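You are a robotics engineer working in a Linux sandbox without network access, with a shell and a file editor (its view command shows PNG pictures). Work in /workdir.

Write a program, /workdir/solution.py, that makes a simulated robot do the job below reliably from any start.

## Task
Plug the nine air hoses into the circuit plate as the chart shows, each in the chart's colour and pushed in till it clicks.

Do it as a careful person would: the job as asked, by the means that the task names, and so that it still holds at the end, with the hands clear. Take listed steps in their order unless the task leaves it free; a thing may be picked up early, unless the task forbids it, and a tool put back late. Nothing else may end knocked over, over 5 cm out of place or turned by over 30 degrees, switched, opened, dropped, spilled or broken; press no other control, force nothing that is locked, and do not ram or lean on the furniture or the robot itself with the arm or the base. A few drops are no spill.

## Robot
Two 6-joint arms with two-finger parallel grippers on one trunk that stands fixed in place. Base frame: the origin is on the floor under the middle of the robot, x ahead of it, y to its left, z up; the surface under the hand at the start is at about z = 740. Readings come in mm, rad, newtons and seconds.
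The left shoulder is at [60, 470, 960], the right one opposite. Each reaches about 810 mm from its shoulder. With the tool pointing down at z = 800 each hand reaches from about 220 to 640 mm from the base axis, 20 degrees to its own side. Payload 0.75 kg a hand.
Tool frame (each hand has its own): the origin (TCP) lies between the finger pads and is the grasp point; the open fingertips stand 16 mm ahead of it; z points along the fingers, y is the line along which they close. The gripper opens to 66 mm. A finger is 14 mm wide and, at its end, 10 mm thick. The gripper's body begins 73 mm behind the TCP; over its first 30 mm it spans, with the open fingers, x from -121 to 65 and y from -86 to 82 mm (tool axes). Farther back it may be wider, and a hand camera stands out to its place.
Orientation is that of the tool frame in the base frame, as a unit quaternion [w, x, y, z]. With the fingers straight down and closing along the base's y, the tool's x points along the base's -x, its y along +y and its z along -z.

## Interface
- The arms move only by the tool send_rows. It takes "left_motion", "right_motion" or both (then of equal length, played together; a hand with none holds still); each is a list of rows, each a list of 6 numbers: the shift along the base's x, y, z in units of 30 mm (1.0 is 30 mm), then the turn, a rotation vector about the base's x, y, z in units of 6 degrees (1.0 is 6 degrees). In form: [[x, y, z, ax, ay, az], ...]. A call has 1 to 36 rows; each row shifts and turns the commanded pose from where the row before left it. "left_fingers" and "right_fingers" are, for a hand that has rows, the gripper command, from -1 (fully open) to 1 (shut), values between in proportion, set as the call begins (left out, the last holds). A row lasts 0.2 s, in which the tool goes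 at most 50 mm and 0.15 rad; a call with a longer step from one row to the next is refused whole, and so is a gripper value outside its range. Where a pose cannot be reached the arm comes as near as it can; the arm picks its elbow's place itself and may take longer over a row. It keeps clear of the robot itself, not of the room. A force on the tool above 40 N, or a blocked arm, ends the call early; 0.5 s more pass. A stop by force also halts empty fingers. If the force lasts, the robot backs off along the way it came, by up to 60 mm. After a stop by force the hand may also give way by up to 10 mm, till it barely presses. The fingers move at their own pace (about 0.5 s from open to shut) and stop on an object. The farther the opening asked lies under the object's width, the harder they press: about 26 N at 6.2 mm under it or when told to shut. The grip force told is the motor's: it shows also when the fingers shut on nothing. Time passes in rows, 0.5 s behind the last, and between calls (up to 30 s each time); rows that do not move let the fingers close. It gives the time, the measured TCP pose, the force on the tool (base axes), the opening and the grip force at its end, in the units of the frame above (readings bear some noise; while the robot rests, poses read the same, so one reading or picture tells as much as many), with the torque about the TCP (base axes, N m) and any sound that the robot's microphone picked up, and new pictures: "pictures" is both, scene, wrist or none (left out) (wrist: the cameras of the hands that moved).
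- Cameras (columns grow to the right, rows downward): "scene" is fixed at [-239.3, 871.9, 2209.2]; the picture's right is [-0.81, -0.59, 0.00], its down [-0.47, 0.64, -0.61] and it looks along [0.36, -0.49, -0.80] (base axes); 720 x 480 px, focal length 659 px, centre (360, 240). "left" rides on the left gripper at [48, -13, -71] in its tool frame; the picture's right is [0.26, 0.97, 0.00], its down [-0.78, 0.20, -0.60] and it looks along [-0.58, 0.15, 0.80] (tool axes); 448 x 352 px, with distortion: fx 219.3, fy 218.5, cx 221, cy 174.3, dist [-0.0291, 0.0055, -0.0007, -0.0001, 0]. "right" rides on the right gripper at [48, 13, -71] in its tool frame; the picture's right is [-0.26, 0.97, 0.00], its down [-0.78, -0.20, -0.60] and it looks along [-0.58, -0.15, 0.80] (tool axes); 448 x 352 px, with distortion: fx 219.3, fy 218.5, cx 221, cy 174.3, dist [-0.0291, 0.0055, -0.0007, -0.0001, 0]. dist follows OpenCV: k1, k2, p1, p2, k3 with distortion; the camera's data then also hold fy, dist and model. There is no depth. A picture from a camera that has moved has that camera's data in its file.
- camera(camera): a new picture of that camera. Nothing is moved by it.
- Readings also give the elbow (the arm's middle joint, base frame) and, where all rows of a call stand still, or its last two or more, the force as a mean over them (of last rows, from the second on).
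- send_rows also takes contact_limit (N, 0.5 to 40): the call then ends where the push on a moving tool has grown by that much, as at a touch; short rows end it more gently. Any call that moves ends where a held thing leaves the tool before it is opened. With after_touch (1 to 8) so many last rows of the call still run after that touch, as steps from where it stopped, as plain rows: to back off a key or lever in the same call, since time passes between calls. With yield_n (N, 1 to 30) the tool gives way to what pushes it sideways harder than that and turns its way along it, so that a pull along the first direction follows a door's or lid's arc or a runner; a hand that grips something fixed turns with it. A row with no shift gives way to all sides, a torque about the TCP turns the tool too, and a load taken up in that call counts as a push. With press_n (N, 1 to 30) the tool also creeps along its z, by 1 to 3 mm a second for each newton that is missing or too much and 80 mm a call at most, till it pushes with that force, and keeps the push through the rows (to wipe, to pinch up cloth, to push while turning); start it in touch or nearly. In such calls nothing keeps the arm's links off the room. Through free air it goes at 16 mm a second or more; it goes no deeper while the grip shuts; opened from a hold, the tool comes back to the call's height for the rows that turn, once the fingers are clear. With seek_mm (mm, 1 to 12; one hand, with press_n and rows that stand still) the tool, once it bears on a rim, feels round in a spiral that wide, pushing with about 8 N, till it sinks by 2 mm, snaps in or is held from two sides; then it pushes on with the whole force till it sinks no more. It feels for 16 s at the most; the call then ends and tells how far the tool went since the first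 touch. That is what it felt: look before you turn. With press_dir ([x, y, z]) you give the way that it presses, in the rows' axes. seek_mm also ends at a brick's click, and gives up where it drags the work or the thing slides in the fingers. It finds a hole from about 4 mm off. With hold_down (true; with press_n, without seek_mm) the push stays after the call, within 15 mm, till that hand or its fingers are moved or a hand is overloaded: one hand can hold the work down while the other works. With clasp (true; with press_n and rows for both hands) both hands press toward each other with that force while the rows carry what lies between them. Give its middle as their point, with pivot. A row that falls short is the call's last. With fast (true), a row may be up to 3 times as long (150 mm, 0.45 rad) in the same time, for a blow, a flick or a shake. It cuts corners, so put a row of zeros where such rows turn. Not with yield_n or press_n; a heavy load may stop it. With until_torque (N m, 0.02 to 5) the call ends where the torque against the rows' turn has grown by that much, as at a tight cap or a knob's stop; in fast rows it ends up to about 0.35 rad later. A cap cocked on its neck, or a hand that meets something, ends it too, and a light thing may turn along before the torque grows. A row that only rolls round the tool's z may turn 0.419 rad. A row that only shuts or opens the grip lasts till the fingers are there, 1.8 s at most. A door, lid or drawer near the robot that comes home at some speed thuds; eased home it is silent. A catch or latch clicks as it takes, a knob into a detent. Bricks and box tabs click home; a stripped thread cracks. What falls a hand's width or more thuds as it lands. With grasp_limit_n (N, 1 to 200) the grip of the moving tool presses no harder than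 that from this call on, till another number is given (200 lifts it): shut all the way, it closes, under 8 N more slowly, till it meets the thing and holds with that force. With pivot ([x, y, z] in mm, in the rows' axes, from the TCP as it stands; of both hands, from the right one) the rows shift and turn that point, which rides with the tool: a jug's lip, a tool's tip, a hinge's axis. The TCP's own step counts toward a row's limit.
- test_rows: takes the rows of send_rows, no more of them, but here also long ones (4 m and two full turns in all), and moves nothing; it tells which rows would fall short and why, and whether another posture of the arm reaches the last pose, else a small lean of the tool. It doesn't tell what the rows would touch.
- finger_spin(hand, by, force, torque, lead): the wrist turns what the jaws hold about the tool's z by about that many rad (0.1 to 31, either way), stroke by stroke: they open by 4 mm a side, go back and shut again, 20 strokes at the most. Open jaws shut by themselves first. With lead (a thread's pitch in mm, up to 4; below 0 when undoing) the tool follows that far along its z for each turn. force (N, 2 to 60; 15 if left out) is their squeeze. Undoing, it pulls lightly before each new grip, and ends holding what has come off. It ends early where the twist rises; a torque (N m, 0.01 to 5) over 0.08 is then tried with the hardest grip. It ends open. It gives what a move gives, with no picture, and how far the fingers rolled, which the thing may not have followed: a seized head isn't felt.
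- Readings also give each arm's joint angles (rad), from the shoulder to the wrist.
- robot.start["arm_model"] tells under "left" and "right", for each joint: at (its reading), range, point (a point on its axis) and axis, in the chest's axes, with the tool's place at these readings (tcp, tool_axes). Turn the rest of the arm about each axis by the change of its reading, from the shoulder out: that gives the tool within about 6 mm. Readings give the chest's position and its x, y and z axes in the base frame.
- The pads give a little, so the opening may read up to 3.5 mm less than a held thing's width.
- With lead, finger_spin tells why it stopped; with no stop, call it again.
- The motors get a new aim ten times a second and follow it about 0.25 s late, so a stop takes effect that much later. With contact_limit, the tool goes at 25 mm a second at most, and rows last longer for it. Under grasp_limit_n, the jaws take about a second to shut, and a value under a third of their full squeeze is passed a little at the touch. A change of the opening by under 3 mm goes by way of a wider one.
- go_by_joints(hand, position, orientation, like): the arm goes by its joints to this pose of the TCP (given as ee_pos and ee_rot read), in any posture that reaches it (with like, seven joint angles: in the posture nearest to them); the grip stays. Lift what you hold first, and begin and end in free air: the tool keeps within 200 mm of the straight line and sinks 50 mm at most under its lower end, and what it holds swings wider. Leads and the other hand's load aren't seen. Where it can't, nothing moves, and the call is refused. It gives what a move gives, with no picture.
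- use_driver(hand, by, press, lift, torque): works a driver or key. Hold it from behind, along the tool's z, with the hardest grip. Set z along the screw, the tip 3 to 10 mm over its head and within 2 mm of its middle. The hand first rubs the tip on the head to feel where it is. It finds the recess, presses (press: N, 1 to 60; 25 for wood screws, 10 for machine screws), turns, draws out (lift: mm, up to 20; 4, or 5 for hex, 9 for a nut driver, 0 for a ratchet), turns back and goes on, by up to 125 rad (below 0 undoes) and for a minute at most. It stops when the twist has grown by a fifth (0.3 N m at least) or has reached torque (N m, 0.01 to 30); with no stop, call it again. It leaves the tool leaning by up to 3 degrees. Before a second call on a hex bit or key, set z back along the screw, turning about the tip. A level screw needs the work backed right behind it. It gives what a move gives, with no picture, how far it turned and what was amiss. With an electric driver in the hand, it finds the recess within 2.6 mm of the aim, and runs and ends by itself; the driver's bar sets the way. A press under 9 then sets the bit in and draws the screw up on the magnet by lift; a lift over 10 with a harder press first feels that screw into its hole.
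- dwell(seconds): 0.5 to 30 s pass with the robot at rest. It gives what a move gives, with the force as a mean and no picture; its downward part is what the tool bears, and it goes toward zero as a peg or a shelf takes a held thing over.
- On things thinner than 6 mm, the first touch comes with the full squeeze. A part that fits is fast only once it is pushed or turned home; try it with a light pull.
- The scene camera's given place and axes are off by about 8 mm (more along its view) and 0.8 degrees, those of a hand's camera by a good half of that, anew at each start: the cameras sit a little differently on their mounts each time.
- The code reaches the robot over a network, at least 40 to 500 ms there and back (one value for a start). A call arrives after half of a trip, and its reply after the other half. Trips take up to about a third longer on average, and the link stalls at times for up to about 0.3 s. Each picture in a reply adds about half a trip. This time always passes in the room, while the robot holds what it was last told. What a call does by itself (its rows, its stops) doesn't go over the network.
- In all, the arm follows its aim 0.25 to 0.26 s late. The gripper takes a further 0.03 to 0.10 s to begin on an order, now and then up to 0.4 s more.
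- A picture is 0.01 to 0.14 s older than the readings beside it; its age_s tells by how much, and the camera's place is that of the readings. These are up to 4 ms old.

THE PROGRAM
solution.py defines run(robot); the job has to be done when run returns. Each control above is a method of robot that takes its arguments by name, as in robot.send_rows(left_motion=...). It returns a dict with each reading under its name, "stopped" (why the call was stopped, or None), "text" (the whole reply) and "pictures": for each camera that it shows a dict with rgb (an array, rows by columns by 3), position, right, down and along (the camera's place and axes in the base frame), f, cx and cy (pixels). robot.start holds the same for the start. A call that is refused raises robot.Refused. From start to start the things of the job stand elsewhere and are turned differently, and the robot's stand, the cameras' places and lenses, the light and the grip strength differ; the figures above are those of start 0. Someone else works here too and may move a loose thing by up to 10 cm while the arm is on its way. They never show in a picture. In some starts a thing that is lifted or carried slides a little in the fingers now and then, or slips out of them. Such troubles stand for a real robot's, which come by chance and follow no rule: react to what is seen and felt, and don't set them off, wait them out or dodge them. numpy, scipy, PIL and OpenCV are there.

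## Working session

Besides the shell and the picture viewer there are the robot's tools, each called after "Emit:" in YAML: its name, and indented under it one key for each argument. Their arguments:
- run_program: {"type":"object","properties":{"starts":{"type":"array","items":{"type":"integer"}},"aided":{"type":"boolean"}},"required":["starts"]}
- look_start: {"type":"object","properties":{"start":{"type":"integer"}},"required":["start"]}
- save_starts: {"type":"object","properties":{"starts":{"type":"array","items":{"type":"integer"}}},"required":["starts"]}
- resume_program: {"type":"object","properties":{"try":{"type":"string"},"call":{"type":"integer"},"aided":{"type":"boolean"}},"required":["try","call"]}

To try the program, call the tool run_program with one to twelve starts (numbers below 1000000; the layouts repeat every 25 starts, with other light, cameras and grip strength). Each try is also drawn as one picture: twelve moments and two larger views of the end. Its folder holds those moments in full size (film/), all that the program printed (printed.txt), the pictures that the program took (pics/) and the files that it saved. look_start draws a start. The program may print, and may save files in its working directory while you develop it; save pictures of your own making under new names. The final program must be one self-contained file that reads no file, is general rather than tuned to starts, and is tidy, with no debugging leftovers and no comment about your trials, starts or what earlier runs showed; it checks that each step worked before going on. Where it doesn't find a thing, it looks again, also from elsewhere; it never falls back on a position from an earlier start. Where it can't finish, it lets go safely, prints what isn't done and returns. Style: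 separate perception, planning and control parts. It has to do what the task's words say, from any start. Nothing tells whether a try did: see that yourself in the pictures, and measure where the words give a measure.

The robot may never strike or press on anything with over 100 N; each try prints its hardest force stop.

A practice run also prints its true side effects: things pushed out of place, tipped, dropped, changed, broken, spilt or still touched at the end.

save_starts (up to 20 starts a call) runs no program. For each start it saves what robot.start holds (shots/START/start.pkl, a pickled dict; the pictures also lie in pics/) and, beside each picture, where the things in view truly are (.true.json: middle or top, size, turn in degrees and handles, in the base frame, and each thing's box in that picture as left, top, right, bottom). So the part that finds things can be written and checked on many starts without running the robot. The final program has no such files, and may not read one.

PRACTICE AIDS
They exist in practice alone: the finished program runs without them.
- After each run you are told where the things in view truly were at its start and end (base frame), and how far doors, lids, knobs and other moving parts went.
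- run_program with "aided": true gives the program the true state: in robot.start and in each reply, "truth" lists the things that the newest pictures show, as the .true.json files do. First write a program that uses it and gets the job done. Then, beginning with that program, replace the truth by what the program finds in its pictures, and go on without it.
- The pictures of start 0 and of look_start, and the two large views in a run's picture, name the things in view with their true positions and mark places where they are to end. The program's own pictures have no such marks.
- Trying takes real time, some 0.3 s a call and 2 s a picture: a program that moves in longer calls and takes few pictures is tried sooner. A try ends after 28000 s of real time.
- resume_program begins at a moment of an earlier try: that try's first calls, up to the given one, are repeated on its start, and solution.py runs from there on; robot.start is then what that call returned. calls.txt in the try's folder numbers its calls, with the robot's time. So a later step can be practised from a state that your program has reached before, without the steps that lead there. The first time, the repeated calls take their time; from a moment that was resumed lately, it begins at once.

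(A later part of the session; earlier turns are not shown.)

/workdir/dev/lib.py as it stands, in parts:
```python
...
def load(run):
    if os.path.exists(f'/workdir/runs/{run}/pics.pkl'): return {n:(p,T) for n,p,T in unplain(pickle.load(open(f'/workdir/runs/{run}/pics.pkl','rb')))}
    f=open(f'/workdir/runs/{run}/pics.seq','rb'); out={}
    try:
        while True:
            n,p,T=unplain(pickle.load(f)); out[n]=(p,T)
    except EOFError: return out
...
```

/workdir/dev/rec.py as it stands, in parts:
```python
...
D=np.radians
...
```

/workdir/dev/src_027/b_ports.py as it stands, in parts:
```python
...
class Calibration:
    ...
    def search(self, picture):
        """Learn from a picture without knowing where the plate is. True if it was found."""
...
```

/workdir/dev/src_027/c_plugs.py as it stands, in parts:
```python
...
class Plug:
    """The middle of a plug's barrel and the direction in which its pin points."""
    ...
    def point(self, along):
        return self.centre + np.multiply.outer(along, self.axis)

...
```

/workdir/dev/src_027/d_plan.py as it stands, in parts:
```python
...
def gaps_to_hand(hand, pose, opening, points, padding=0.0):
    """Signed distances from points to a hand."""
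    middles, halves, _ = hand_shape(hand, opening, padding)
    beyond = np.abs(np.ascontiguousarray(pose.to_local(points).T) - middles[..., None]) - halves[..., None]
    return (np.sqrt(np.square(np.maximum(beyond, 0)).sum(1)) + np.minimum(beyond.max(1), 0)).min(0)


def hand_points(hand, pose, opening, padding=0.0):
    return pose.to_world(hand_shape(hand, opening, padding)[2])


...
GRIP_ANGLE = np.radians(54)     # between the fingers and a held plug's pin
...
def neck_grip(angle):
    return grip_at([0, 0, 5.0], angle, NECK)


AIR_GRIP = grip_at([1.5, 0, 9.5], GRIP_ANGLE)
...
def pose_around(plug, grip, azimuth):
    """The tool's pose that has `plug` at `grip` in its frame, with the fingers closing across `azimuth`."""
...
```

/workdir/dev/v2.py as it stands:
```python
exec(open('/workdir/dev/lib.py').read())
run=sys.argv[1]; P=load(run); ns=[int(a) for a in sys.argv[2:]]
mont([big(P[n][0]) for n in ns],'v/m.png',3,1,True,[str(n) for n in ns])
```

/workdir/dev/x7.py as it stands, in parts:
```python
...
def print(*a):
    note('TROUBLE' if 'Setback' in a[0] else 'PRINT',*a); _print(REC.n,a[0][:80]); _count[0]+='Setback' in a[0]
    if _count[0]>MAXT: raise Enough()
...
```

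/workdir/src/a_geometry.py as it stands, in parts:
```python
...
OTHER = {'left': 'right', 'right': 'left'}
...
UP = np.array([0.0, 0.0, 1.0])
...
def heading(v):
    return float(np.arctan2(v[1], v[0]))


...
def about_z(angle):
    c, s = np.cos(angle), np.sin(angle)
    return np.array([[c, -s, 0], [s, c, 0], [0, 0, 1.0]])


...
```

```bash
cd /workdir; sed -n '/^165 /,/^345 /p' runs/027_start86/log.txt | cut -c1-150 | grep -vE "^[0-9]+ camera|>> settle|# left" | awk 'NR<95'
```

```text
165 send_rows t=325.6 right n=5 p=[378.3, -339.8, 891.6] F=[-7.0, -2.3, -0.9] w=66.0 {'right_fingers': -1.0}  
167 send_rows t=328.4 right n=8 p=[528.9, -415.5, 892.7] F=[-11.7, -0.6, -0.7] w=66.0 {'right_fingers': -1.0}  
   # PICK 64.51 [ 359.5 -334.9  747.6] ax[-0.98  0.18 -0.  ] q0.85 ang -90.1 right 59.16 False
   # >> pick right
169 send_rows t=331.3 right n=10 p=[363.4, -341.6, 807.3] F=[7.2, 1.9, -3.5] w=28.1 {'right_fingers': 0.1515151515151515}  
171 send_rows t=333.6 right n=7 p=[363.0, -340.5, 770.0] F=[-5.6, -0.5, 3.1] w=28.1   
173 send_rows t=335.2 right n=3 p=[363.2, -343.1, 761.1] F=[-6.9, -1.2, 3.1] w=28.1   
174 send_rows t=336.2 right n=2 p=[363.2, -340.1, 757.3] F=[-2.9, -0.8, 7.4] w=28.1   
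175 send_rows t=337.2 right n=2 p=[363.4, -340.0, 757.1] F=[-5.1, -0.5, 7.5] w=28.1   
   # >> close right
176 send_rows t=343.1 right n=3 p=[364.1, -340.2, 757.2] F=[-3.9, -0.4, 8.8] w=17.1 {'right_fingers': 1.0}  
   # TROUBLE Setback: the fingers have missed the plug
   # >> regroup
177 dwell t=344.7  {'seconds': 1.0}  
178 send_rows t=346.1 right n=3 p=[364.9, -339.5, 757.3] F=[-4.2, 0.9, 6.4] w=26.2 {'right_fingers': 0.21212121212121215}  
179 send_rows t=348.3 right n=8 p=[391.7, -345.6, 817.7] F=[-1.6, -0.1, -4.7] w=26.0   
180 send_rows t=351.3 right n=12 p=[331.2, -336.4, 1031.9] F=[5.3, 2.9, 1.9] w=26.0   
   # CHECKPOINT 180 180
   # >> find_hose
181 send_rows t=354.1 right n=11 p=[562.9, -347.9, 890.3] F=[-10.6, -3.3, -1.2] w=66.2 {'right_fingers': -1.0}  
183 send_rows t=357.0 right n=8 p=[382.9, -389.6, 892.1] F=[7.5, 2.6, -2.1] w=66.2 {'right_fingers': -1.0}  
185 send_rows t=359.3 right n=5 p=[381.3, -341.2, 892.0] F=[-6.7, -4.2, -0.4] w=66.2 {'right_fingers': -1.0}  
187 send_rows t=362.2 right n=8 p=[561.0, -397.8, 889.7] F=[-8.6, -1.2, -0.2] w=66.2 {'right_fingers': -1.0}  
189 send_rows t=364.7 right n=7 p=[530.2, -415.5, 892.8] F=[-12.3, -1.7, -1.6] w=66.2 {'right_fingers': -1.0}  
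191 send_rows t=367.1 right n=7 p=[441.8, -332.0, 892.0] F=[9.6, 2.9, -2.1] w=66.2 {'right_fingers': -1.0}  
193 send_rows t=370.2 right n=10 p=[575.2, -552.3, 889.3] F=[-10.0, 2.3, 0.4] w=66.2 {'right_fingers': -1.0}  
   # PICK 99.61 [ 360.1 -335.   748.3] ax[-0.97  0.24  0.01] q0.88 ang -89.5 right 90.0 False
   # >> pick right
195 send_rows t=373.9 right n=14 p=[360.2, -338.0, 806.8] F=[6.5, 2.5, -3.6] w=27.9 {'right_fingers': 0.1515151515151515}  
197 send_rows t=376.2 right n=7 p=[360.7, -336.5, 769.5] F=[-3.9, -1.1, 3.0] w=27.9   
199 send_rows t=377.8 right n=3 p=[360.2, -338.0, 761.7] F=[-4.2, -1.5, 3.5] w=27.9   
200 send_rows t=379.0 right n=3 p=[359.5, -338.7, 756.0] F=[1.3, 1.0, 3.8] w=27.9   
   # >> close right
201 send_rows t=382.9 right n=3 p=[358.9, -339.7, 756.1] F=[0.3, -0.3, 10.7] w=12.7 {'right_fingers': 1.0}  
   # expected [0.2 1.7 8.2] ax[ 1.   -0.    0.01] q0.85 ang 89.7 got [-0.6  0.6  7.7] ax[ 1.    0.03 -0.03] q0.71 ang 91.5
203 send_rows t=385.6 right n=8 p=[384.3, -345.8, 826.8] F=[1.2, 0.7, -4.4] w=12.7   
204 send_rows t=389.8 right n=18 p=[382.4, -347.9, 1159.1] F=[1.1, -1.0, -4.2] w=12.7   
   # CHECKPOINT 204 204
   # >> hand_over
205 send_rows t=395.7 right n=21 p=[413.0, -195.6, 1148.5] F=[-1.2, -1.5, 1.1] w=12.7   
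206 send_rows t=399.6 left n=16 p=[371.8, -46.0, 1050.3] F=[-4.2, 7.8, -1.4] w=66.0 {'left_fingers': -1.0}  
   # hanging [ 439.3 -123.7  986.6] ax[ 0.09 -0.14 -0.99] q0.98 ang 175.0
208 send_rows t=402.2 left n=8 p=[420.2, -86.1, 1004.7] F=[-2.9, 7.5, 0.7] w=66.0   
   # hanging [ 438.5 -122.3  987.1] ax[-0.04 -0.   -1.  ] q1.00 ang -177.5
210 send_rows t=404.4 left n=6 p=[436.8, -116.8, 999.6] F=[-6.6, 9.6, -1.8] w=66.0   
   # hanging [ 438.3 -122.1  987.2] ax[-0.06  0.01 -1.  ] q0.98 ang -176.8
   # >> close left
212 send_rows t=406.4 left n=3 p=[437.1, -117.0, 999.9] F=[-5.2, 6.4, 0.3] w=12.3 {'left_fingers': 1.0}  
   # expected [ 2.8 -0.2 10.1] ax[ 0.82 -0.    0.57] q0.98 ang 55.1 got [ 2.7  0.1 10.1] ax[ 0.82 -0.01  0.57] q0.92 ang 55.5
214 send_rows t=408.5 right n=6 p=[412.1, -195.0, 1103.1] F=[1.4, -0.7, 3.1] w=12.7   
   # CHECKPOINT 214 214
   # >> pass_on right
215 send_rows t=416.5 left n=30 p=[353.1, 63.6, 1123.5] F=[-2.6, 3.0, -1.6] w=12.2 right n=30 p=[375.5, -2.1, 976.6] F=[1.3, 2.0, 2.4] w=12.7   
   # >> let_go right
216 send_rows t=418.1 right n=3 p=[375.0, -2.1, 975.5] F=[-0.1, 1.1, 1.6] w=66.1 {'right_fingers': -1.0}  
217 send_rows t=420.1 right n=7 p=[357.1, -57.5, 973.3] F=[4.6, 5.4, -4.0] w=66.1   
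218 send_rows t=424.7 right n=19 p=[331.5, -334.6, 1032.8] F=[-0.4, 0.6, -3.8] w=66.1   
   # CHECKPOINT 218 218
   # >> hand_over
219 send_rows t=427.2 left n=6 p=[336.9, 55.7, 1159.6] F=[-5.5, 9.3, -8.1] w=12.2   
220 send_rows t=432.1 right n=21 p=[416.4, -84.4, 1038.5] F=[-8.3, -5.2, -1.9] w=66.1 {'right_fingers': -1.0}  
   # hanging [374.6  22.4 999.9] ax[-0.36 -0.3  -0.88] q0.96 ang -157.5
   # SHIFT [  6.93 -22.44 -14.9 ]
222 send_rows t=434.7 left n=8 p=[344.2, 34.6, 1145.0] F=[-5.9, 9.2, -6.6] w=12.2   
   # hanging [385.  -12.6 989.5] ax[-0.49  0.46 -0.74] q0.85 ang -146.7
224 send_rows t=437.7 right n=10 p=[403.1, -52.0, 982.8] F=[-8.6, -4.7, 1.6] w=66.1   
   # hanging [382.9  -4.7 990.2] ax[-0.36 -0.05 -0.93] q1.00 ang -158.6
226 send_rows t=440.5 right n=9 p=[385.3, -13.8, 989.2] F=[-7.7, -5.4, -1.5] w=66.1   
   # hanging [383.2  -6.2 987.8] ax[-0.43 -0.06 -0.9 ] q0.92 ang -154.3
228 send_rows t=442.1 right n=3 p=[385.0, -16.8, 986.6] F=[-10.1, -7.7, 0.5] w=66.1   
229 send_rows t=443.1 right n=2 p=[384.6, -16.2, 986.4] F=[-4.5, -4.6, 0.5] w=66.1   
   # >> close right
230 send_rows t=444.7 right n=3 p=[385.0, -14.8, 984.8] F=[1.3, -0.2, 0.9] w=12.3 {'right_fingers': 1.0}  
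   # expected [1.  1.3 9.3] ax[ 0.81 -0.    0.59] q0.92 ang 54.1 got [1.1 0.  8.3] ax[0.8  0.05 0.59] q0.62 ang 53.5
232 send_rows t=446.9 left n=6 p=[343.6, 33.9, 1099.0] F=[7.6, -9.7, 4.4] w=12.2   
   # CHECKPOINT 232 232
   # >> bring_first right ('B1', 'V2')
233 send_rows t=453.4 left n=16 p=[411.5, -91.4, 947.4] F=[-3.8, 8.0, 0.7] w=12.2 right n=16 p=[469.3, -135.8, 904.8] F=[-11.4, -4.9, 0.3] w=12.2   
234 send_rows t=455.4 left n=7 p=[411.2, -90.4, 889.9] F=[0.4, -1.1, 2.5] w=12.2 right n=7 p=[467.2, -133.7, 850.1] F=[1.7, -0.8, 2.3] w=12.2   
   # >> plug_in
235 send_rows t=457.0 right n=5 p=[469.4, -133.0, 833.6] F=[-5.1, -2.7, 2.6] w=12.2   
   # held [0.7 0.  9.9] ax[0.8  0.01 0.6 ] q0.56 ang 53.4 port True [-0.3  -0.24  0.08]
237 send_rows t=458.6 right n=3 p=[467.9, -135.9, 824.5] F=[-9.2, -4.3, 1.2] w=12.2   
238 send_rows t=459.5 right n=2 p=[467.4, -136.1, 818.9] F=[-10.8, -4.0, 2.5] w=12.2   
   # above [-0.74  1.22  2.37] for [-0.5 -0.   0. ]
239 send_rows t=460.7 right n=3 p=[469.2, -135.3, 813.5] F=[-6.6, -4.8, 4.3] w=12.2   
   # landing [-1.29 -0.52 -3.02]
240 send_rows t=461.9 right n=3 p=[469.1, -135.1, 811.9] F=[-2.8, -2.6, 10.9] w=12.0   
   # push 5 [ 0.93 -0.34 -4.5 ]
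241 send_rows t=462.9 right n=2 p=[469.6, -135.4, 811.3] F=[-0.3, -2.8, 15.2] w=12.0   
   # push 8 [ 1.43 -0.74 -5.18]
242 send_rows t=466.5 right n=15 p=[469.5, -135.3, 810.0] F=[-5.7, -4.7, 19.9] w=12.0   
   # push 11 [ 1.08 -0.26 -6.25]
243 send_rows t=467.4 right n=2 p=[469.9, -135.4, 809.7] F=[-12.7, -8.1, 22.3] w=12.0   
```

```bash
cd /workdir; sed -n '/^225 /,/^395 /p' runs/027_start86/log.txt | grep -E "# (held|above|landing|push|TROUBLE|SEATED)" | cut -c1-120 | awk '/held|TROUBLE|SEATED/{if(l)print l; l=""; print; next} /above/{if(l)print l; l=$0; next} /landing/{l=l" L"$3$4$5$6$7; next} /push/{l=l" |"$3":"$NF}'; sed -n '/^232 /,/^253 /p' runs/027_start78/log.txt | cut -c1-330 | grep -v "^[0-9]* camera"
```

```text
   # held [0.7 0.  9.9] ax[0.8  0.01 0.6 ] q0.56 ang 53.4 port True [-0.3  -0.24  0.08]
   # above [-0.74  1.22  2.37] for [-0.5 -0.   0. ] L[-1.29-0.52-3.02] |5:] |8:-5.18] |11:-6.25] |13:-6.35] |15:-6.53] |17:-8.44] |17:-8.67]
   # above [ 0.01 -0.26  3.61] for [0.5 0.  0. ] L[0.471.99-3.39] |5:-5.95] |8:-7.01] |11:-8.02] |13:-8.15] |15:-8.37] |17:-8.56] |17:-8.42]
   # above [ 0.53 -0.6   3.7 ] for [ 1.  -0.5  0. ] L[0.35-0.4-4.09] |5:-6.23] |8:] |11:-7.87] |13:] |15:-7.97] |17:-8.07] |17:-8.24]
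   # held [-0.2 -0.   8.3] ax[ 0.8  -0.02  0.6 ] q0.52 ang 53.4 port True [-0.33 -0.18  0.19]
   # above [-2.65  0.61  4.7 ] for [-2.5  0.5  0. ] L[-3.361.13-1.72] |5:-3.69] |8:-4.71] |11:] |13:] |15:-5.77] |17:-5.92] |17:]
   # above [ 1.46 -1.9   5.85] for [2. 0. 0.] L[2.572.68-1.4] |5:-1.27] |8:-1.43]
   # above [3.93 4.37 0.45] for [ 2.  -0.5  0. ] L[2.771.36-1.1] |5:-1.29] |8:-1.59]
   # held [-0.7 -0.1  8.5] ax[0.8 0.  0.6] q0.56 ang 53.4 port True [-0.21 -0.06  0.4 ]
   # above [-4.02 -1.06  4.21] for [-2.5 -0.5  0. ] L[-2.322.12-1.54] |5:-2.39] |8:-3.79] |11:-5.18] |13:-5.49] |15:-5.73] |17:] |17:-6.04]
   # above [-3.56 -1.62  6.36] for [-3. -1.  0.] L[-1.730.22-2.23] |5:-3.71] |8:-4.95] |11:-5.75] |13:] |15:-5.91] |17:-6.14] |17:-6.46]
   # above [ 1.28 -1.53  3.87] for [ 2. -1.  0.] L[2.260.77-1.4] |5:-1.57] |8:-1.59]
   # TROUBLE Setback: the plug does not click into B1
   # held [-0.1  0.3  6.5] ax[0.8  0.01 0.6 ] q0.62 ang 53.1 port True [ 0.04 -0.04  0.02]
   # above [-0.16 -0.79  4.15] for [-0.5 -0.   0. ] L[-1.-0.61-1.81] |5:-1.92] |8:-2.17]
   # above [-0.01  1.44  4.16] for [0.5 0.5 0. ] L[3.-0.32-0.58] |5:-0.63] |8:-2.18]
   # above [1.87 0.62 4.47] for [0.  0.5 0. ] L[0.02-1.17-1.16] |5:-1.34] |8:-1.48]
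   # held [-0.4  0.3  6.1] ax[0.8  0.02 0.6 ] q0.60 ang 53.1 port True [0.09 0.03 0.17]
   # above [-1.51  0.5   3.68] for [-2.   0.5  0. ] L[-2.720.11-2.23] |5:] |8:-5.13] |11:-5.77] |13:-8.58]
   # SEATED B1 right 3 [-2.72  0.11 -2.23] [-2.28  0.12 -8.58]
   # held [ 2.5  0.2 10. ] ax[ 0.82 -0.02  0.56] q0.77 ang 55.6 port True [-0.36 -0.02  0.14]
   # above [-1.22 -0.04  2.69] for [-0.5  0.   0. ] L[-0.85-0.53-0.93] |5:-2.76] |8:-4.85] |11:-8.82]
   # SEATED V2 left 0 [-0.85 -0.53 -0.93] [-1.   -0.08 -8.82]
232 send_rows t=486.4 right n=10 p=[272.7, -437.7, 892.2] F=[5.3, 0.4, -0.8] w=65.5 {'right_fingers': -1.0}  
234 send_rows t=490.5 right n=12 p=[577.0, -550.6, 890.3] F=[-8.9, 1.9, 0.1] w=65.5 {'right_fingers': -1.0}  
236 send_rows t=494.3 right n=11 p=[322.4, -528.3, 892.1] F=[1.1, 1.0, 2.3] w=65.5 {'right_fingers': -1.0}  
238 send_rows t=497.7 left n=10 p=[444.3, 191.8, 889.9] F=[-9.9, 5.5, -0.8] w=66.2 {'left_fingers': -1.0}  
240 send_rows t=503.1 right n=15 p=[360.1, -73.9, 894.3] F=[-6.7, -7.6, -0.3] w=65.5 {'right_fingers': -1.0}  
242 send_rows t=512.2 left n=35 p=[454.6, 43.9, 907.2] F=[-9.4, 24.0, 13.7] w=66.2 {'left_fingers': -1.0}  {'left hand out of reach, approached as far as the arm can': 'row 31 (row 31: the arm would meet the other arm; short by 7.0 mm and 0.052 rad)'}
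243 send_rows t=520.4 left n=34 p=[423.4, 178.5, 860.6] F=[-8.8, 5.3, -0.2] w=66.2   
   # TROUBLE Setback: a move has failed: the way is out of reach
   # >> regroup
244 dwell t=522.1  {'seconds': 1.0}  
245 send_rows t=523.5 left n=3 p=[423.8, 178.3, 860.6] F=[-6.8, 4.6, 0.1] w=66.2 {'left_fingers': -1.0}  
246 send_rows t=525.8 left n=7 p=[402.1, 166.2, 882.4] F=[0.4, -0.5, -4.7] w=66.2   
247 send_rows t=528.6 left n=10 p=[309.7, 316.8, 1003.7] F=[4.7, -3.3, 1.8] w=66.2   
248 go_by_joints t=529.8 left n=0 p=[333.5, 328.8, 1029.9] F=[-4.2, 1.8, -2.8] w=66.2 {'hand': 'left', 'position': [336.85017276304063, 327.6797277151157, 1036.417561195711], 'orientation': [0.10282476660732956, 0.10397034225277255, 0.9890029400106695, -0.0221454273890066], 'like': [0.5010000865284676, -0.293128513116947, 0.0, 1
249 send_rows t=531.2 right n=3 p=[359.2, -73.0, 887.4] F=[1.7, 2.7, -0.9] w=65.5 {'right_fingers': -1.0}  
250 send_rows t=533.4 right n=7 p=[358.6, -73.6, 937.5] F=[0.5, 0.5, -4.4] w=65.5   
251 send_rows t=536.5 right n=11 p=[327.7, -330.4, 1028.6] F=[3.7, 2.6, 2.6] w=65.5   
   # CHECKPOINT 251 251
   # >> find_hose
252 send_rows t=539.9 left n=13 p=[407.0, -7.7, 874.3] F=[-7.3, 8.9, -0.8] w=66.2 {'left_fingers': -1.0}  
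```

```bash
cd /workdir; export OMP_NUM_THREADS=1 OPENBLAS_NUM_THREADS=1; sed -n '/CHECKPOINT 215/,/^335 /p' runs/027_start78/log.txt | cut -c1-150 | grep -vE "^[0-9]* camera" | head -75; ls runs/027_start78/pics | grep png | tr '\n' ' ' | cut -c1-2500
```

```text
   # CHECKPOINT 215 215
   # >> find_hose
216 send_rows t=461.8 right n=9 p=[495.5, -336.1, 894.0] F=[-9.4, -2.0, -0.7] w=65.5 {'right_fingers': -1.0}  
218 send_rows t=464.3 right n=5 p=[442.8, -329.5, 892.2] F=[8.5, 3.3, -0.7] w=65.5 {'right_fingers': -1.0}  
220 send_rows t=467.2 right n=7 p=[532.7, -416.3, 893.8] F=[-11.1, -0.2, -1.1] w=65.5 {'right_fingers': -1.0}  
222 send_rows t=470.1 right n=7 p=[587.8, -401.2, 888.9] F=[12.2, 1.1, -1.5] w=65.5 {'right_fingers': -1.0}  
224 send_rows t=473.4 right n=9 p=[351.4, -413.1, 893.1] F=[6.7, 0.7, -1.5] w=65.5 {'right_fingers': -1.0}  
226 send_rows t=476.0 right n=6 p=[422.5, -489.2, 892.7] F=[-6.2, 0.0, -1.2] w=65.5 {'right_fingers': -1.0}  
228 send_rows t=479.2 right n=9 p=[302.6, -318.9, 893.1] F=[6.2, 2.2, -0.9] w=65.5 {'right_fingers': -1.0}  
230 send_rows t=483.0 right n=11 p=[512.7, -530.1, 893.8] F=[-9.1, 2.0, -0.4] w=65.5 {'right_fingers': -1.0}  
232 send_rows t=486.4 right n=10 p=[272.7, -437.7, 892.2] F=[5.3, 0.4, -0.8] w=65.5 {'right_fingers': -1.0}  
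234 send_rows t=490.5 right n=12 p=[577.0, -550.6, 890.3] F=[-8.9, 1.9, 0.1] w=65.5 {'right_fingers': -1.0}  
236 send_rows t=494.3 right n=11 p=[322.4, -528.3, 892.1] F=[1.1, 1.0, 2.3] w=65.5 {'right_fingers': -1.0}  
238 send_rows t=497.7 left n=10 p=[444.3, 191.8, 889.9] F=[-9.9, 5.5, -0.8] w=66.2 {'left_fingers': -1.0}  
240 send_rows t=503.1 right n=15 p=[360.1, -73.9, 894.3] F=[-6.7, -7.6, -0.3] w=65.5 {'right_fingers': -1.0}  
242 send_rows t=512.2 left n=35 p=[454.6, 43.9, 907.2] F=[-9.4, 24.0, 13.7] w=66.2 {'left_fingers': -1.0}  {'left hand out of reach, approached as far
243 send_rows t=520.4 left n=34 p=[423.4, 178.5, 860.6] F=[-8.8, 5.3, -0.2] w=66.2   
   # TROUBLE Setback: a move has failed: the way is out of reach
   # >> regroup
244 dwell t=522.1  {'seconds': 1.0}  
245 send_rows t=523.5 left n=3 p=[423.8, 178.3, 860.6] F=[-6.8, 4.6, 0.1] w=66.2 {'left_fingers': -1.0}  
246 send_rows t=525.8 left n=7 p=[402.1, 166.2, 882.4] F=[0.4, -0.5, -4.7] w=66.2   
247 send_rows t=528.6 left n=10 p=[309.7, 316.8, 1003.7] F=[4.7, -3.3, 1.8] w=66.2   
248 go_by_joints t=529.8 left n=0 p=[333.5, 328.8, 1029.9] F=[-4.2, 1.8, -2.8] w=66.2 {'hand': 'left', 'position': [336.85017276304063, 327.6797277151
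249 send_rows t=531.2 right n=3 p=[359.2, -73.0, 887.4] F=[1.7, 2.7, -0.9] w=65.5 {'right_fingers': -1.0}  
250 send_rows t=533.4 right n=7 p=[358.6, -73.6, 937.5] F=[0.5, 0.5, -4.4] w=65.5   
251 send_rows t=536.5 right n=11 p=[327.7, -330.4, 1028.6] F=[3.7, 2.6, 2.6] w=65.5   
   # CHECKPOINT 251 251
   # >> find_hose
252 send_rows t=539.9 left n=13 p=[407.0, -7.7, 874.3] F=[-7.3, 8.9, -0.8] w=66.2 {'left_fingers': -1.0}  
254 send_rows t=544.6 left n=10 p=[275.4, 64.9, 889.3] F=[5.9, -8.8, -2.0] w=66.2 {'left_fingers': -1.0}  
256 send_rows t=548.5 left n=8 p=[431.2, 165.6, 890.9] F=[-9.6, 6.0, -1.6] w=66.2 {'left_fingers': -1.0}  
258 send_rows t=552.9 right n=11 p=[365.0, -72.6, 894.5] F=[-7.2, -7.4, -0.5] w=65.5 {'right_fingers': -1.0}  
260 send_rows t=557.4 right n=10 p=[558.3, -158.4, 874.1] F=[-1.6, -1.4, 1.0] w=65.5 {'right_fingers': -1.0}  
262 send_rows t=561.1 left n=9 p=[579.8, 132.3, 874.6] F=[1.2, -1.1, 2.3] w=66.2 {'left_fingers': -1.0}  
264 send_rows t=565.0 right n=10 p=[616.4, -383.2, 893.4] F=[-10.7, -1.2, -0.9] w=65.5 {'right_fingers': -1.0}  
266 send_rows t=568.5 left n=10 p=[496.4, 107.7, 872.7] F=[9.4, -7.6, -0.8] w=66.2 {'left_fingers': -1.0}  
268 send_rows t=571.6 right n=6 p=[670.0, -417.2, 873.1] F=[-4.2, 0.4, 1.7] w=65.5 {'right_fingers': -1.0}  
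270 send_rows t=574.9 right n=9 p=[500.7, -296.5, 887.4] F=[9.0, 2.7, -2.1] w=65.5 {'right_fingers': -1.0}  
272 send_rows t=578.8 left n=11 p=[418.2, 51.9, 875.7] F=[0.2, -0.5, 2.0] w=66.2 {'left_fingers': -1.0}  
274 send_rows t=583.3 left n=10 p=[302.0, 180.7, 890.0] F=[6.0, -5.2, -2.4] w=66.2 {'left_fingers': -1.0}  
276 send_rows t=588.9 right n=14 p=[418.2, -81.3, 896.6] F=[-9.1, -8.6, -1.7] w=65.5 {'right_fingers': -1.0}  
278 send_rows t=594.2 right n=15 p=[592.7, -156.2, 852.2] F=[1.0, 0.8, 2.6] w=65.5 {'right_fingers': -1.0}  
280 send_rows t=598.1 left n=10 p=[533.1, 274.9, 892.6] F=[-13.7, 4.0, -1.4] w=66.2 {'left_fingers': -1.0}  
282 send_rows t=602.6 right n=12 p=[441.8, -330.8, 892.1] F=[8.0, 2.6, -2.4] w=65.5 {'right_fingers': -1.0}  
284 send_rows t=605.5 left n=7 p=[589.8, 260.1, 886.5] F=[15.7, -6.8, -1.1] w=66.2 {'left_fingers': -1.0}  
286 send_rows t=609.3 left n=10 p=[354.2, 274.5, 890.7] F=[7.5, -4.2, -2.4] w=66.2 {'left_fingers': -1.0}  
288 send_rows t=613.0 right n=7 p=[302.9, -319.6, 893.1] F=[6.5, 2.0, -1.3] w=65.5 {'right_fingers': -1.0}  
290 send_rows t=616.0 left n=6 p=[423.5, 349.9, 891.3] F=[-7.1, 1.5, -0.1] w=66.2 {'left_fingers': -1.0}  
292 send_rows t=620.0 right n=10 p=[534.1, -415.6, 893.6] F=[-10.1, 0.0, -0.8] w=65.5 {'right_fingers': -1.0}  
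294 send_rows t=623.1 left n=8 p=[273.3, 300.7, 890.7] F=[6.4, -2.5, -1.3] w=66.2 {'left_fingers': -1.0}  
296 send_rows t=627.2 right n=9 p=[353.3, -413.3, 891.8] F=[6.1, 1.3, -1.2] w=65.5 {'right_fingers': -1.0}  
298 send_rows t=630.6 left n=10 p=[513.1, 389.4, 891.3] F=[-9.7, 0.9, -0.3] w=66.2 {'left_fingers': -1.0}  
300 send_rows t=634.3 left n=9 p=[321.9, 389.4, 891.7] F=[6.4, -0.6, -1.5] w=66.2 {'left_fingers': -1.0}  
302 send_rows t=638.8 left n=10 p=[578.8, 410.1, 890.1] F=[-9.4, 0.9, -0.6] w=66.2 {'left_fingers': -1.0}  
304 send_rows t=641.7 right n=6 p=[272.3, -438.7, 891.9] F=[6.1, 0.9, -1.7] w=65.5 {'right_fingers': -1.0}  
306 send_rows t=644.5 right n=7 p=[423.5, -488.9, 892.8] F=[-6.7, 0.0, -0.6] w=65.5 {'right_fingers': -1.0}  
308 send_rows t=647.2 right n=6 p=[513.9, -529.8, 893.6] F=[-9.6, 1.5, -0.5] w=65.5 {'right_fingers': -1.0}  
310 send_rows t=650.5 right n=9 p=[322.5, -527.8, 891.8] F=[6.8, -1.3, -1.9] w=65.5 {'right_fingers': -1.0}  
   # PICK 129.51 [406.4 159.9 747.7] ax[ 0.04  1.   -0.  ] q0.96 ang 91.6 left 90.0 False
   # >> pick left
312 send_rows t=653.9 right n=10 p=[328.8, -330.5, 1031.0] F=[1.3, 0.0, -1.6] w=65.5   
313 send_rows t=658.4 left n=18 p=[405.3, 161.0, 803.4] F=[6.9, -6.2, -2.8] w=28.1 {'left_fingers': 0.1515151515151515}  
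315 send_rows t=661.2 left n=6 p=[401.6, 159.2, 773.3] F=[1.4, -0.9, 1.9] w=28.1   
   # >> settle left
317 send_rows t=663.3 left n=3 p=[402.5, 158.3, 763.8] F=[-4.0, 4.2, 2.2] w=28.1   
   # left [-0.71 -0.36  0.98  0.05 -0.14 -0.09]
   # >> settle left
318 send_rows t=664.7 left n=3 p=[401.7, 158.1, 759.5] F=[-2.1, 1.6, 2.6] w=28.1   
   # left [ 0.13 -0.12  0.28  0.06  0.01  0.15]
   # >> close left
319 send_rows t=666.4 left n=3 p=[401.5, 158.1, 759.3] F=[-1.5, 2.5, 1.9] w=12.7 {'left_fingers': 1.0}  
   # expected [-0.1  0.3  8.3] ax[ 1. -0. -0.] q0.90 ang 90.1 got [ 1.6 -0.2  6. ] ax[ 1.   -0.03  0.08] q0.85 ang 85.2
321 send_rows t=669.4 left n=8 p=[397.6, 132.9, 830.1] F=[0.2, -0.5, -4.1] w=12.7   
322 send_rows t=674.2 left n=18 p=[398.8, 132.6, 1155.9] F=[-6.8, 6.7, -7.8] w=12.7   
000_left.png 000_right.png 000_scene.png 005_left.png 007_left.png 010_left.png 012_left.png 015_left.png 019_right.png 021_right.png 024_right.png 026_right.png 029_right.png 034_right.png 036_right.png 039_right.png 045_right.png 052_left.png 054_left.png 058_left.png 060_left.png 065_left.png 071_left.png 087_right.png 101_right.png 103_right.png 105_right.png 110_right.png 116_left.png 118_left.png 120_left.png 124_left.png 130_right.png 145_left.png 159_right.png 161_right.png 163_right.png 169_right.png 175_left.png 177_left.png 179_left.png 181_left.png 185_left.png 191_right.png 194_left.png 195_right.png 203_right.png 206_right.png 209_right.png 211_right.png 216_right.png 222_right.png 241_left.png 254_right.png 257_right.png 259_right.png 261_right.png 263_right.png 265_right.png 267_right.png 269_right.png 271_right.png 274_right.png 276_right.png 278_left.png 280_right.png 294_left.png 296_left.png 299_left.png 301_right.png 303_right.png 305_left.png 307_right.png 309_left.png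 311_right.png 313_right.png 316_left.png 318_left.png 320_right.png 322_right.png 324_left.png 326_right.png 328_left.png 330_left.png 333_right.png 335_left.png 337_right.png 339_left.png 341_right.png 343_left.png 345_left.png 347_left.png 349_right.png 352_right.png 354_right.png 356_right.png 359_left.png 361_left.png 365_left.png 371_right.png 373_right.png 375_right.png 377_right.png 386_left.png 388_left.png 390_left.png 394_left.png 399_left.png 413_right.png 427_left.png 429_left.png 431_left.png 436_left.png 441_right.png 443_right.png 446_right.png 448_right.png 453_right.png 458_right.png 480_left.png 492_left.png 494_left.png 496_left.png 501_left.png 506_right.png 508_right.png 511_right.png 514_right.png 516_right.png 521_right.png 
```

View /workdir/runs/027_start78/film.png

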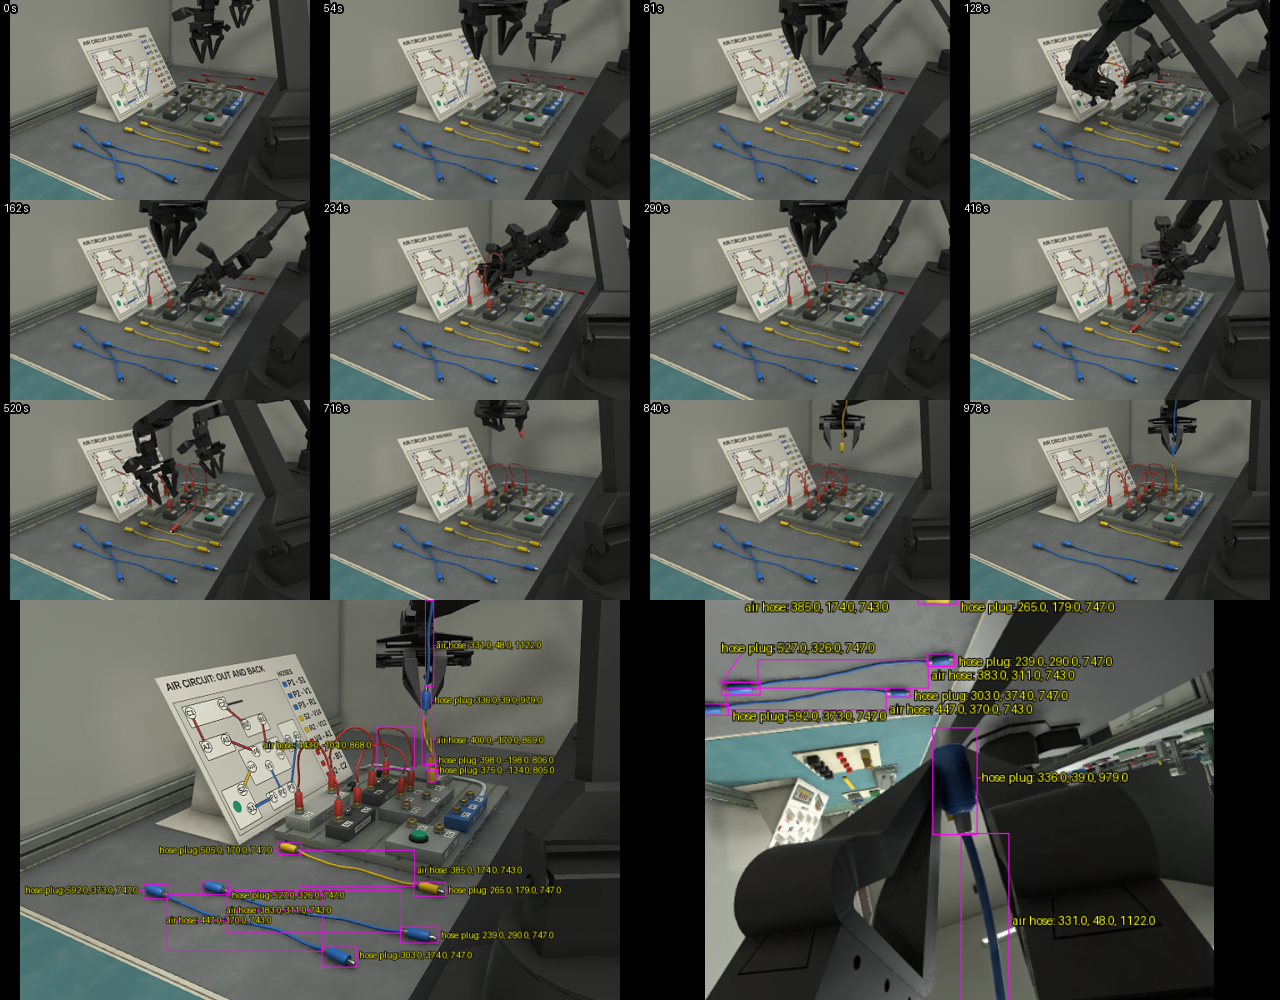

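```bash
cd /workdir; export OMP_NUM_THREADS=1 OPENBLAS_NUM_THREADS=1; cat > dev/t62.py <<'EOF'
exec(open('/workdir/dev/lib.py').read())
import re
for run in sys.argv[1:]:
    if not (os.path.exists(f'runs/{run}/pics.pkl') or os.path.exists(f'runs/{run}/pics.seq')): continue
    lines=open(f'runs/{run}/log.txt').read().split('\n'); L=None
    for i,l in enumerate(lines):
        m=re.match(r'(\d+) camera',l)
        if m and '>> close' in lines[i-2]:
            nxt=[x for x in lines[i+1:i+6] if '>>' in x or 'send_rows' in x]
            if nxt and 'let_go' in nxt[0]:
                L=L or load(run); p,T=L[int(m[1])]; t=p.hand; h=OTHER[t]
                gs=[min(gaps_to_hand(a,T[a],op[a],hand_points(b,T[b],op[b])).min() for a,b in OTHER.items()) for op in ({h:3,t:13},{h:26,t:13},{h:14,t:13})]
                print(run,m[1],t,np.array(gs),'tilts',[round(np.degrees(np.arccos(-T[x].R[2,2]))) for x in (h,t)],'az',[round(np.degrees(heading(T[x].R[:,2]))) for x in (h,t)],'dz',round(T[h].p[2]-T[t].p[2]),re.search(r'w=\S+',nxt[1])[0])
EOF
python3 dev/t62.py $(ls runs | grep -E "^02[3-7]")
```

```text
027_start77 656 left [-1.79 -6.69 -5.93] tilts [53, 57] az [26, -124] dz 34 w=24.6
027_start80 566 left [ 0.45 -3.59 -1.03] tilts [55, 61] az [100, -29] dz 35 w=25.6
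027_start81 546 left [-0.58 -4.52 -2.04] tilts [54, 61] az [100, -30] dz 34 w=25.2
027_start82 321 right [ 0.85 -0.78  0.01] tilts [54, 34] az [-55, 117] dz 37 w=25.2
027_start83 121 right [-0.05 -4.18 -4.  ] tilts [55, 53] az [-40, 83] dz 37 w=25.4
027_start83 185 right [-3.2  -4.45 -4.33] tilts [55, 44] az [-55, 113] dz 35 w=4.7
027_start83 219 left [16.08 10.13 13.16] tilts [54, 52] az [70, -55] dz 76 w=25.6
027_start86 747 left [-0.91 -6.43 -4.08] tilts [54, 61] az [100, -29] dz 32 w=25.6
027_start87 537 left [-2.34 -5.65 -3.92] tilts [54, 61] az [100, -31] dz 35 w=25.8
027_start93 87 left [-0.12 -0.69 -0.6 ] tilts [54, 46] az [85, -83] dz 33 w=25.6
```

```bash
cd /workdir; export OMP_NUM_THREADS=1 OPENBLAS_NUM_THREADS=1; cat > dev/t63.py <<'EOF'
exec(open('/workdir/dev/lib.py').read())
for N in (40,46,52):
  NECK=N; ng=neck_grip(GRIP_ANGLE)
  for tilt in (-10,0,10):
    row=[]
    for d in range(90,181,15):
        pl=Plug([400,0,860],-UP); T={'left':pose_around(pl,ng,0.0)}
        az=np.radians(d); ax=-UP*np.cos(D(tilt))-np.sin(D(tilt))*about_z(az)[:,0]
        top=pl.point(-N+8)
        T['right']=pose_around(Plug(top+ax*(N-8),ax),AIR_GRIP,az)
        op={'left':26,'right':13}
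        row.append(min(gaps_to_hand(a,T[a],op[a],hand_points(b,T[b],op[b])).min() for a,b in OTHER.items()))
    print(N,tilt,np.array(row).round(1))
EOF
python3 dev/t63.py; grep -h -A14 ">> hand_over" runs/027_start8[0-7]/log.txt | grep -c hanging; for r in 77 80 81 82 83 86 87 93; do grep -B12 -A1 "w=[23]\.[0-9] {'[a-z]*_fingers': 1.0" runs/027_start$r/log.txt | grep -E "hanging|expected" | tail -2 | cut -c1-120; done
```

```text
40 -10 [-7.7 -3.5 -3.1 -2.8 -4.9 -1.1  1.6]
40 0 [-7.5 -7.  -4.1 -5.2 -5.  -1.5  1.2]
40 10 [-15.3  -9.6  -6.1  -6.4  -5.   -2.2   1.1]
46 -10 [-10.8  -5.9  -2.5  -3.5  -2.8  -0.4   1.9]
46 0 [-8.7 -4.  -2.1 -3.5 -6.3 -3.8  0.4]
46 10 [-11.1  -7.2  -3.6  -4.5  -5.8  -2.9   0.9]
52 -10 [-6.  -3.4 -0.9 -4.2 -0.9 -0.   4.5]
52 0 [-10.4  -6.9  -2.5  -3.5  -4.   -1.    3.1]
52 10 [-14.5  -4.9  -2.5  -3.5  -5.3  -2.2   1.4]
232
   # hanging [336.5  57.6 983.6] ax[ 0.08  0.13 -0.99] q0.88 ang 175.3
   # expected [33.2  0.9 28.2] ax[0.8 0.  0.6] q0.00 ang 53.4 got [32.3 -0.2 28. ] ax[ 0.8 -0.   0.6] q0.00 ang 53.2
   # hanging [334.   38.6 982.7] ax[-0.01  0.01 -1.  ] q0.92 ang -179.4
   # expected [33.2 -1.8 27.5] ax[0.82 0.   0.58] q0.00 ang 54.7 got [33.7 -0.4 28.2] ax[ 0.82 -0.    0.58] q0.00 ang 54
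   # hanging [340.5  44.9 976.6] ax[-0.01  0.11 -0.99] q0.90 ang -179.5
   # expected [32.  -0.9 28. ] ax[ 0.81 -0.    0.59] q0.00 ang 54.1 got [31.5  0.  27.9] ax[0.81 0.   0.58] q0.00 ang 54
   # hanging [ 413.8 -128.1  999.5] ax[-0.13 -0.49 -0.86] q0.90 ang -171.2
   # expected [33.6 -1.1 28.4] ax[0.81 0.01 0.59] q0.00 ang 53.9 got [33.4 -0.3 28.3] ax[0.81 0.   0.59] q0.00 ang 54.1
   # hanging [ 440.8 -121.2  982. ] ax[ 0.   -0.03 -1.  ] q0.92 ang 179.9
   # expected [32.9 -0.9 28.6] ax[ 0.81 -0.    0.59] q0.00 ang 53.7 got [32.8  0.2 27.9] ax[0.81 0.   0.59] q0.00 ang 54
   # hanging [350.4  51.  979.8] ax[ 0.01  0.18 -0.98] q0.90 ang 179.7
   # expected [30.7 -0.7 30.5] ax[ 0.8  -0.01  0.6 ] q0.00 ang 53.4 got [31.7 -0.1 29.7] ax[ 0.8  -0.01  0.59] q0.00 ang
   # hanging [330.   78.6 979.1] ax[ 0.06  0.09 -0.99] q0.90 ang 176.6
   # expected [31.7 -0.3 29.7] ax[0.81 0.   0.59] q0.00 ang 53.9 got [32.5 -0.1 29. ] ax[0.81 0.   0.59] q0.00 ang 54.1
   # hanging [423.5 123.6 995. ] ax[-0.04  0.56 -0.83] q0.90 ang -177.5
   # expected [34.  -1.8 28. ] ax[ 0.81 -0.    0.59] q0.00 ang 54.0 got [33.4  0.1 28. ] ax[0.81 0.   0.59] q0.00 ang 54
```

```bash
cd /workdir; export OMP_NUM_THREADS=1 OPENBLAS_NUM_THREADS=1; cat > dev/fine.py <<'EOF'
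@lru_cache(None)
def hand_shape(hand, opening, padding=0.0):
    boxes=[]
    for sign in (1,-1):
        for z in np.arange(-76,16,4.0):
            half=7+0.228*(16-z-2); th=10+17/92*(16-z-2)
            a,b=sorted((sign*opening/2,sign*(opening/2+th)))
            boxes.append([(-half,a,z),(half,b,z+4)])
    middles, halves = np.mean(boxes, axis=1), np.diff(boxes, axis=1)[:, 0] / 2
    edges = np.array([s for s in itertools.product((-1, 0, 1), repeat=3) if s.count(0) < 2])
    return middles, halves, (middles[:, None] + halves[:, None] * edges).reshape(-1, 3)
EOF
for f in t62 t63; do sed "1a exec(open('/workdir/dev/fine.py').read())" dev/$f.py > dev/tmp.py; python3 dev/tmp.py $(ls runs | grep -E "^027"); done; python3 dev/v2.py 027_start83 199 211
```

```text
027_start77 656 left [-0.3  -1.84 -1.82] tilts [53, 57] az [26, -124] dz 34 w=24.6
027_start80 566 left [ 0.31 -1.79 -0.95] tilts [55, 61] az [100, -29] dz 35 w=25.6
027_start81 546 left [-0.44 -1.87 -1.59] tilts [54, 61] az [100, -30] dz 34 w=25.2
027_start82 321 right [ 0.76 -0.74 -0.17] tilts [54, 34] az [-55, 117] dz 37 w=25.2
027_start83 121 right [-0.08 -1.79 -1.75] tilts [55, 53] az [-40, 83] dz 37 w=25.4
027_start83 185 right [-1.73 -1.99 -1.87] tilts [55, 44] az [-55, 113] dz 35 w=4.7
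027_start83 219 left [22.14 14.87 18.62] tilts [54, 52] az [70, -55] dz 76 w=25.6
027_start86 747 left [-1.31 -1.96 -1.69] tilts [54, 61] az [100, -29] dz 32 w=25.6
027_start87 537 left [-1.61 -1.82 -1.64] tilts [54, 61] az [100, -31] dz 35 w=25.8
027_start93 87 left [3.07 1.85 2.39] tilts [54, 46] az [85, -83] dz 33 w=25.6
40 -10 [-1.8 -1.9 -1.3 -1.8 -1.4  1.   4.6]
40 0 [-2.  -2.  -1.7 -2.  -1.9  0.8  4.6]
40 10 [-2.  -2.  -2.  -2.  -1.3 -0.6  3.5]
46 -10 [-0.3 -0.6 -1.1 -0.6  1.8  5.   8.5]
46 0 [-1.7 -1.2 -1.9 -1.9  0.8  4.1  8.5]
46 10 [-2.  -2.  -2.  -1.8 -0.6  2.6  7.5]
52 -10 [ 1.9  2.1  1.6  3.   5.7  8.9 12.5]
52 0 [ 0.   0.3 -0.1  1.4  4.2  8.  12.4]
52 10 [-1.7 -1.  -1.2  0.2  3.   6.6 11.4]
```

```bash
cd /workdir; ls runs | wc -l; for f in runs/*/log.txt; do n=$(grep -c "heard': '[^']*pop" $f); [ $n -gt 0 ] && echo $f $n $(grep "heard': '[^']*pop" $f | awk '{print $1,$2,$4}' | tr '\n' ';'); done; cat runs/*/log.txt | grep -o "'heard': '[^']*'" | sort | uniq -c; cat runs/02[3-7]*/log.txt | grep TROUBLE | cut -c22-75 | sed 's/[0-9]\+/N/g' | sort | uniq -c | sort -rn; cat dev/t20.py; cat dev/ed.py
```

```text
32
runs/023_start60/log.txt 2 567 send_rows right;611 send_rows left;
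runs/023_start75/log.txt 1 726 send_rows left;
runs/027_start83/log.txt 1 195 send_rows right;
runs/027_start87/log.txt 1 403 send_rows right;
      5 'heard': 'pop'
    386 'heard': 'snap'
      7 'heard': 'thud'
     19  the fingers have missed the plug
     16  no way found to take the loose blue hose
     13  a move has failed: stopped in row N (left hand): the 
     12  the plug has shifted in the fingers
     11  no way found to lift the hose
      7  no way found to reach BN
      6  the plug is not where it was
      6  a move has failed: the way is out of reach
      2  the right arm cannot reach [ N. -N.  N.]
      2  a move has failed: stopped in row N (right hand): th
      1  the plug does not click into BN
      1  the hanging plug is not in view
      1  something is in the way of the fingers
      1  a move has failed: stopped in row N (left hand): the
exec(open('/workdir/dev/lib.py').read())
def desc(w,sc):
    after=sc.with_ports(w.name); ps=[(p,HOLDING,sc) for p in w.inward]+[(p,RELEASE_OPENING,sc if i<2 else after) for i,p in enumerate(w.outward)]
    hard=min((gaps_to_hand(w.hand,p,o,sc.plugs).min()-7 for p,o,s in ps),default=99) if len(sc.plugs) else 99
    soft=min(gaps_to_hand(w.hand,p,o,s.hoses).min() if len(s.hoses) else 99 for p,o,s in ps)
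    return f'{w.hand[0]}:{w.name:3s} az{np.degrees(w.azimuth):4.0f} sh{w.seated[1]:.2f} q4{w.seated[4]:5.2f} h{hard:3.0f} s{soft:3.0f}'
def show(scene,colour,ports):
    t=time.time(); cost,roles=plan_roles(scene,colour,ports); t=time.time()-t
    if not roles: return 999,'none'
    (h,a),(k,b)=roles
    grips={h:AIR_GRIP,OTHER[h]:NECK_GRIP if h==k else AIR_GRIP}
    _,(w,q)=plan_first_plug(scene,colour,h,(a,b),grips); half=scene.with_ports(a); w2=ways_to(half,k,b,AIR_GRIP)[0][1]
    T=forward(OTHER[h],q); s=f'{cost:4.0f} {desc(w,scene)} | {desc(w2,half)} | wait {(T.p-w.port).round()} az{np.degrees(heading(T.R[:,2])):.0f} t{t:.1f}'
    if h==k:
        c,H=plan_anchored_handover(half,colour,OTHER[h],NECK_GRIP,a); s+=f' neck {c:.0f} {(H.place-w.port).round()} az{np.degrees(H.azimuth):.0f}'
    return cost,s
LAY=[(358,-67,-2.7),(418,-70,3),(419,-129,-2.3),(456,-117,1.3),(453,-70,0)]
if __name__=='__main__':
  for x,y,yaw in [LAY[int(i)] for i in sys.argv[1]]:
    scene=Scene(Pose([x,y,792.5],about_z(D(yaw)))); print(x,y)
    for colour,*ports in [CHART[int(i)] for i in (sys.argv[2] if len(sys.argv)>2 else '012345678')]:
        print(show(scene,colour,ports)[1]); scene=scene.with_ports(*ports)
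def sub(path,old,new,count=1):
    path='/workdir/src/'+path if '/' not in path else path
    s=open(path).read(); assert old in s,(path,old); open(path,'w').write(s.replace(old,new) if count==0 else s.replace(old,new,count))
def between(path,a,b,new):
    path='/workdir/src/'+path if '/' not in path else path
    s=open(path).read(); i=s.index(a); j=s.index(b,i) if b else len(s); open(path,'w').write(s[:i]+new+s[j:])
C,D_,E_,F='c_plugs.py','d_plan.py','e_control.py','f_job.py'
```

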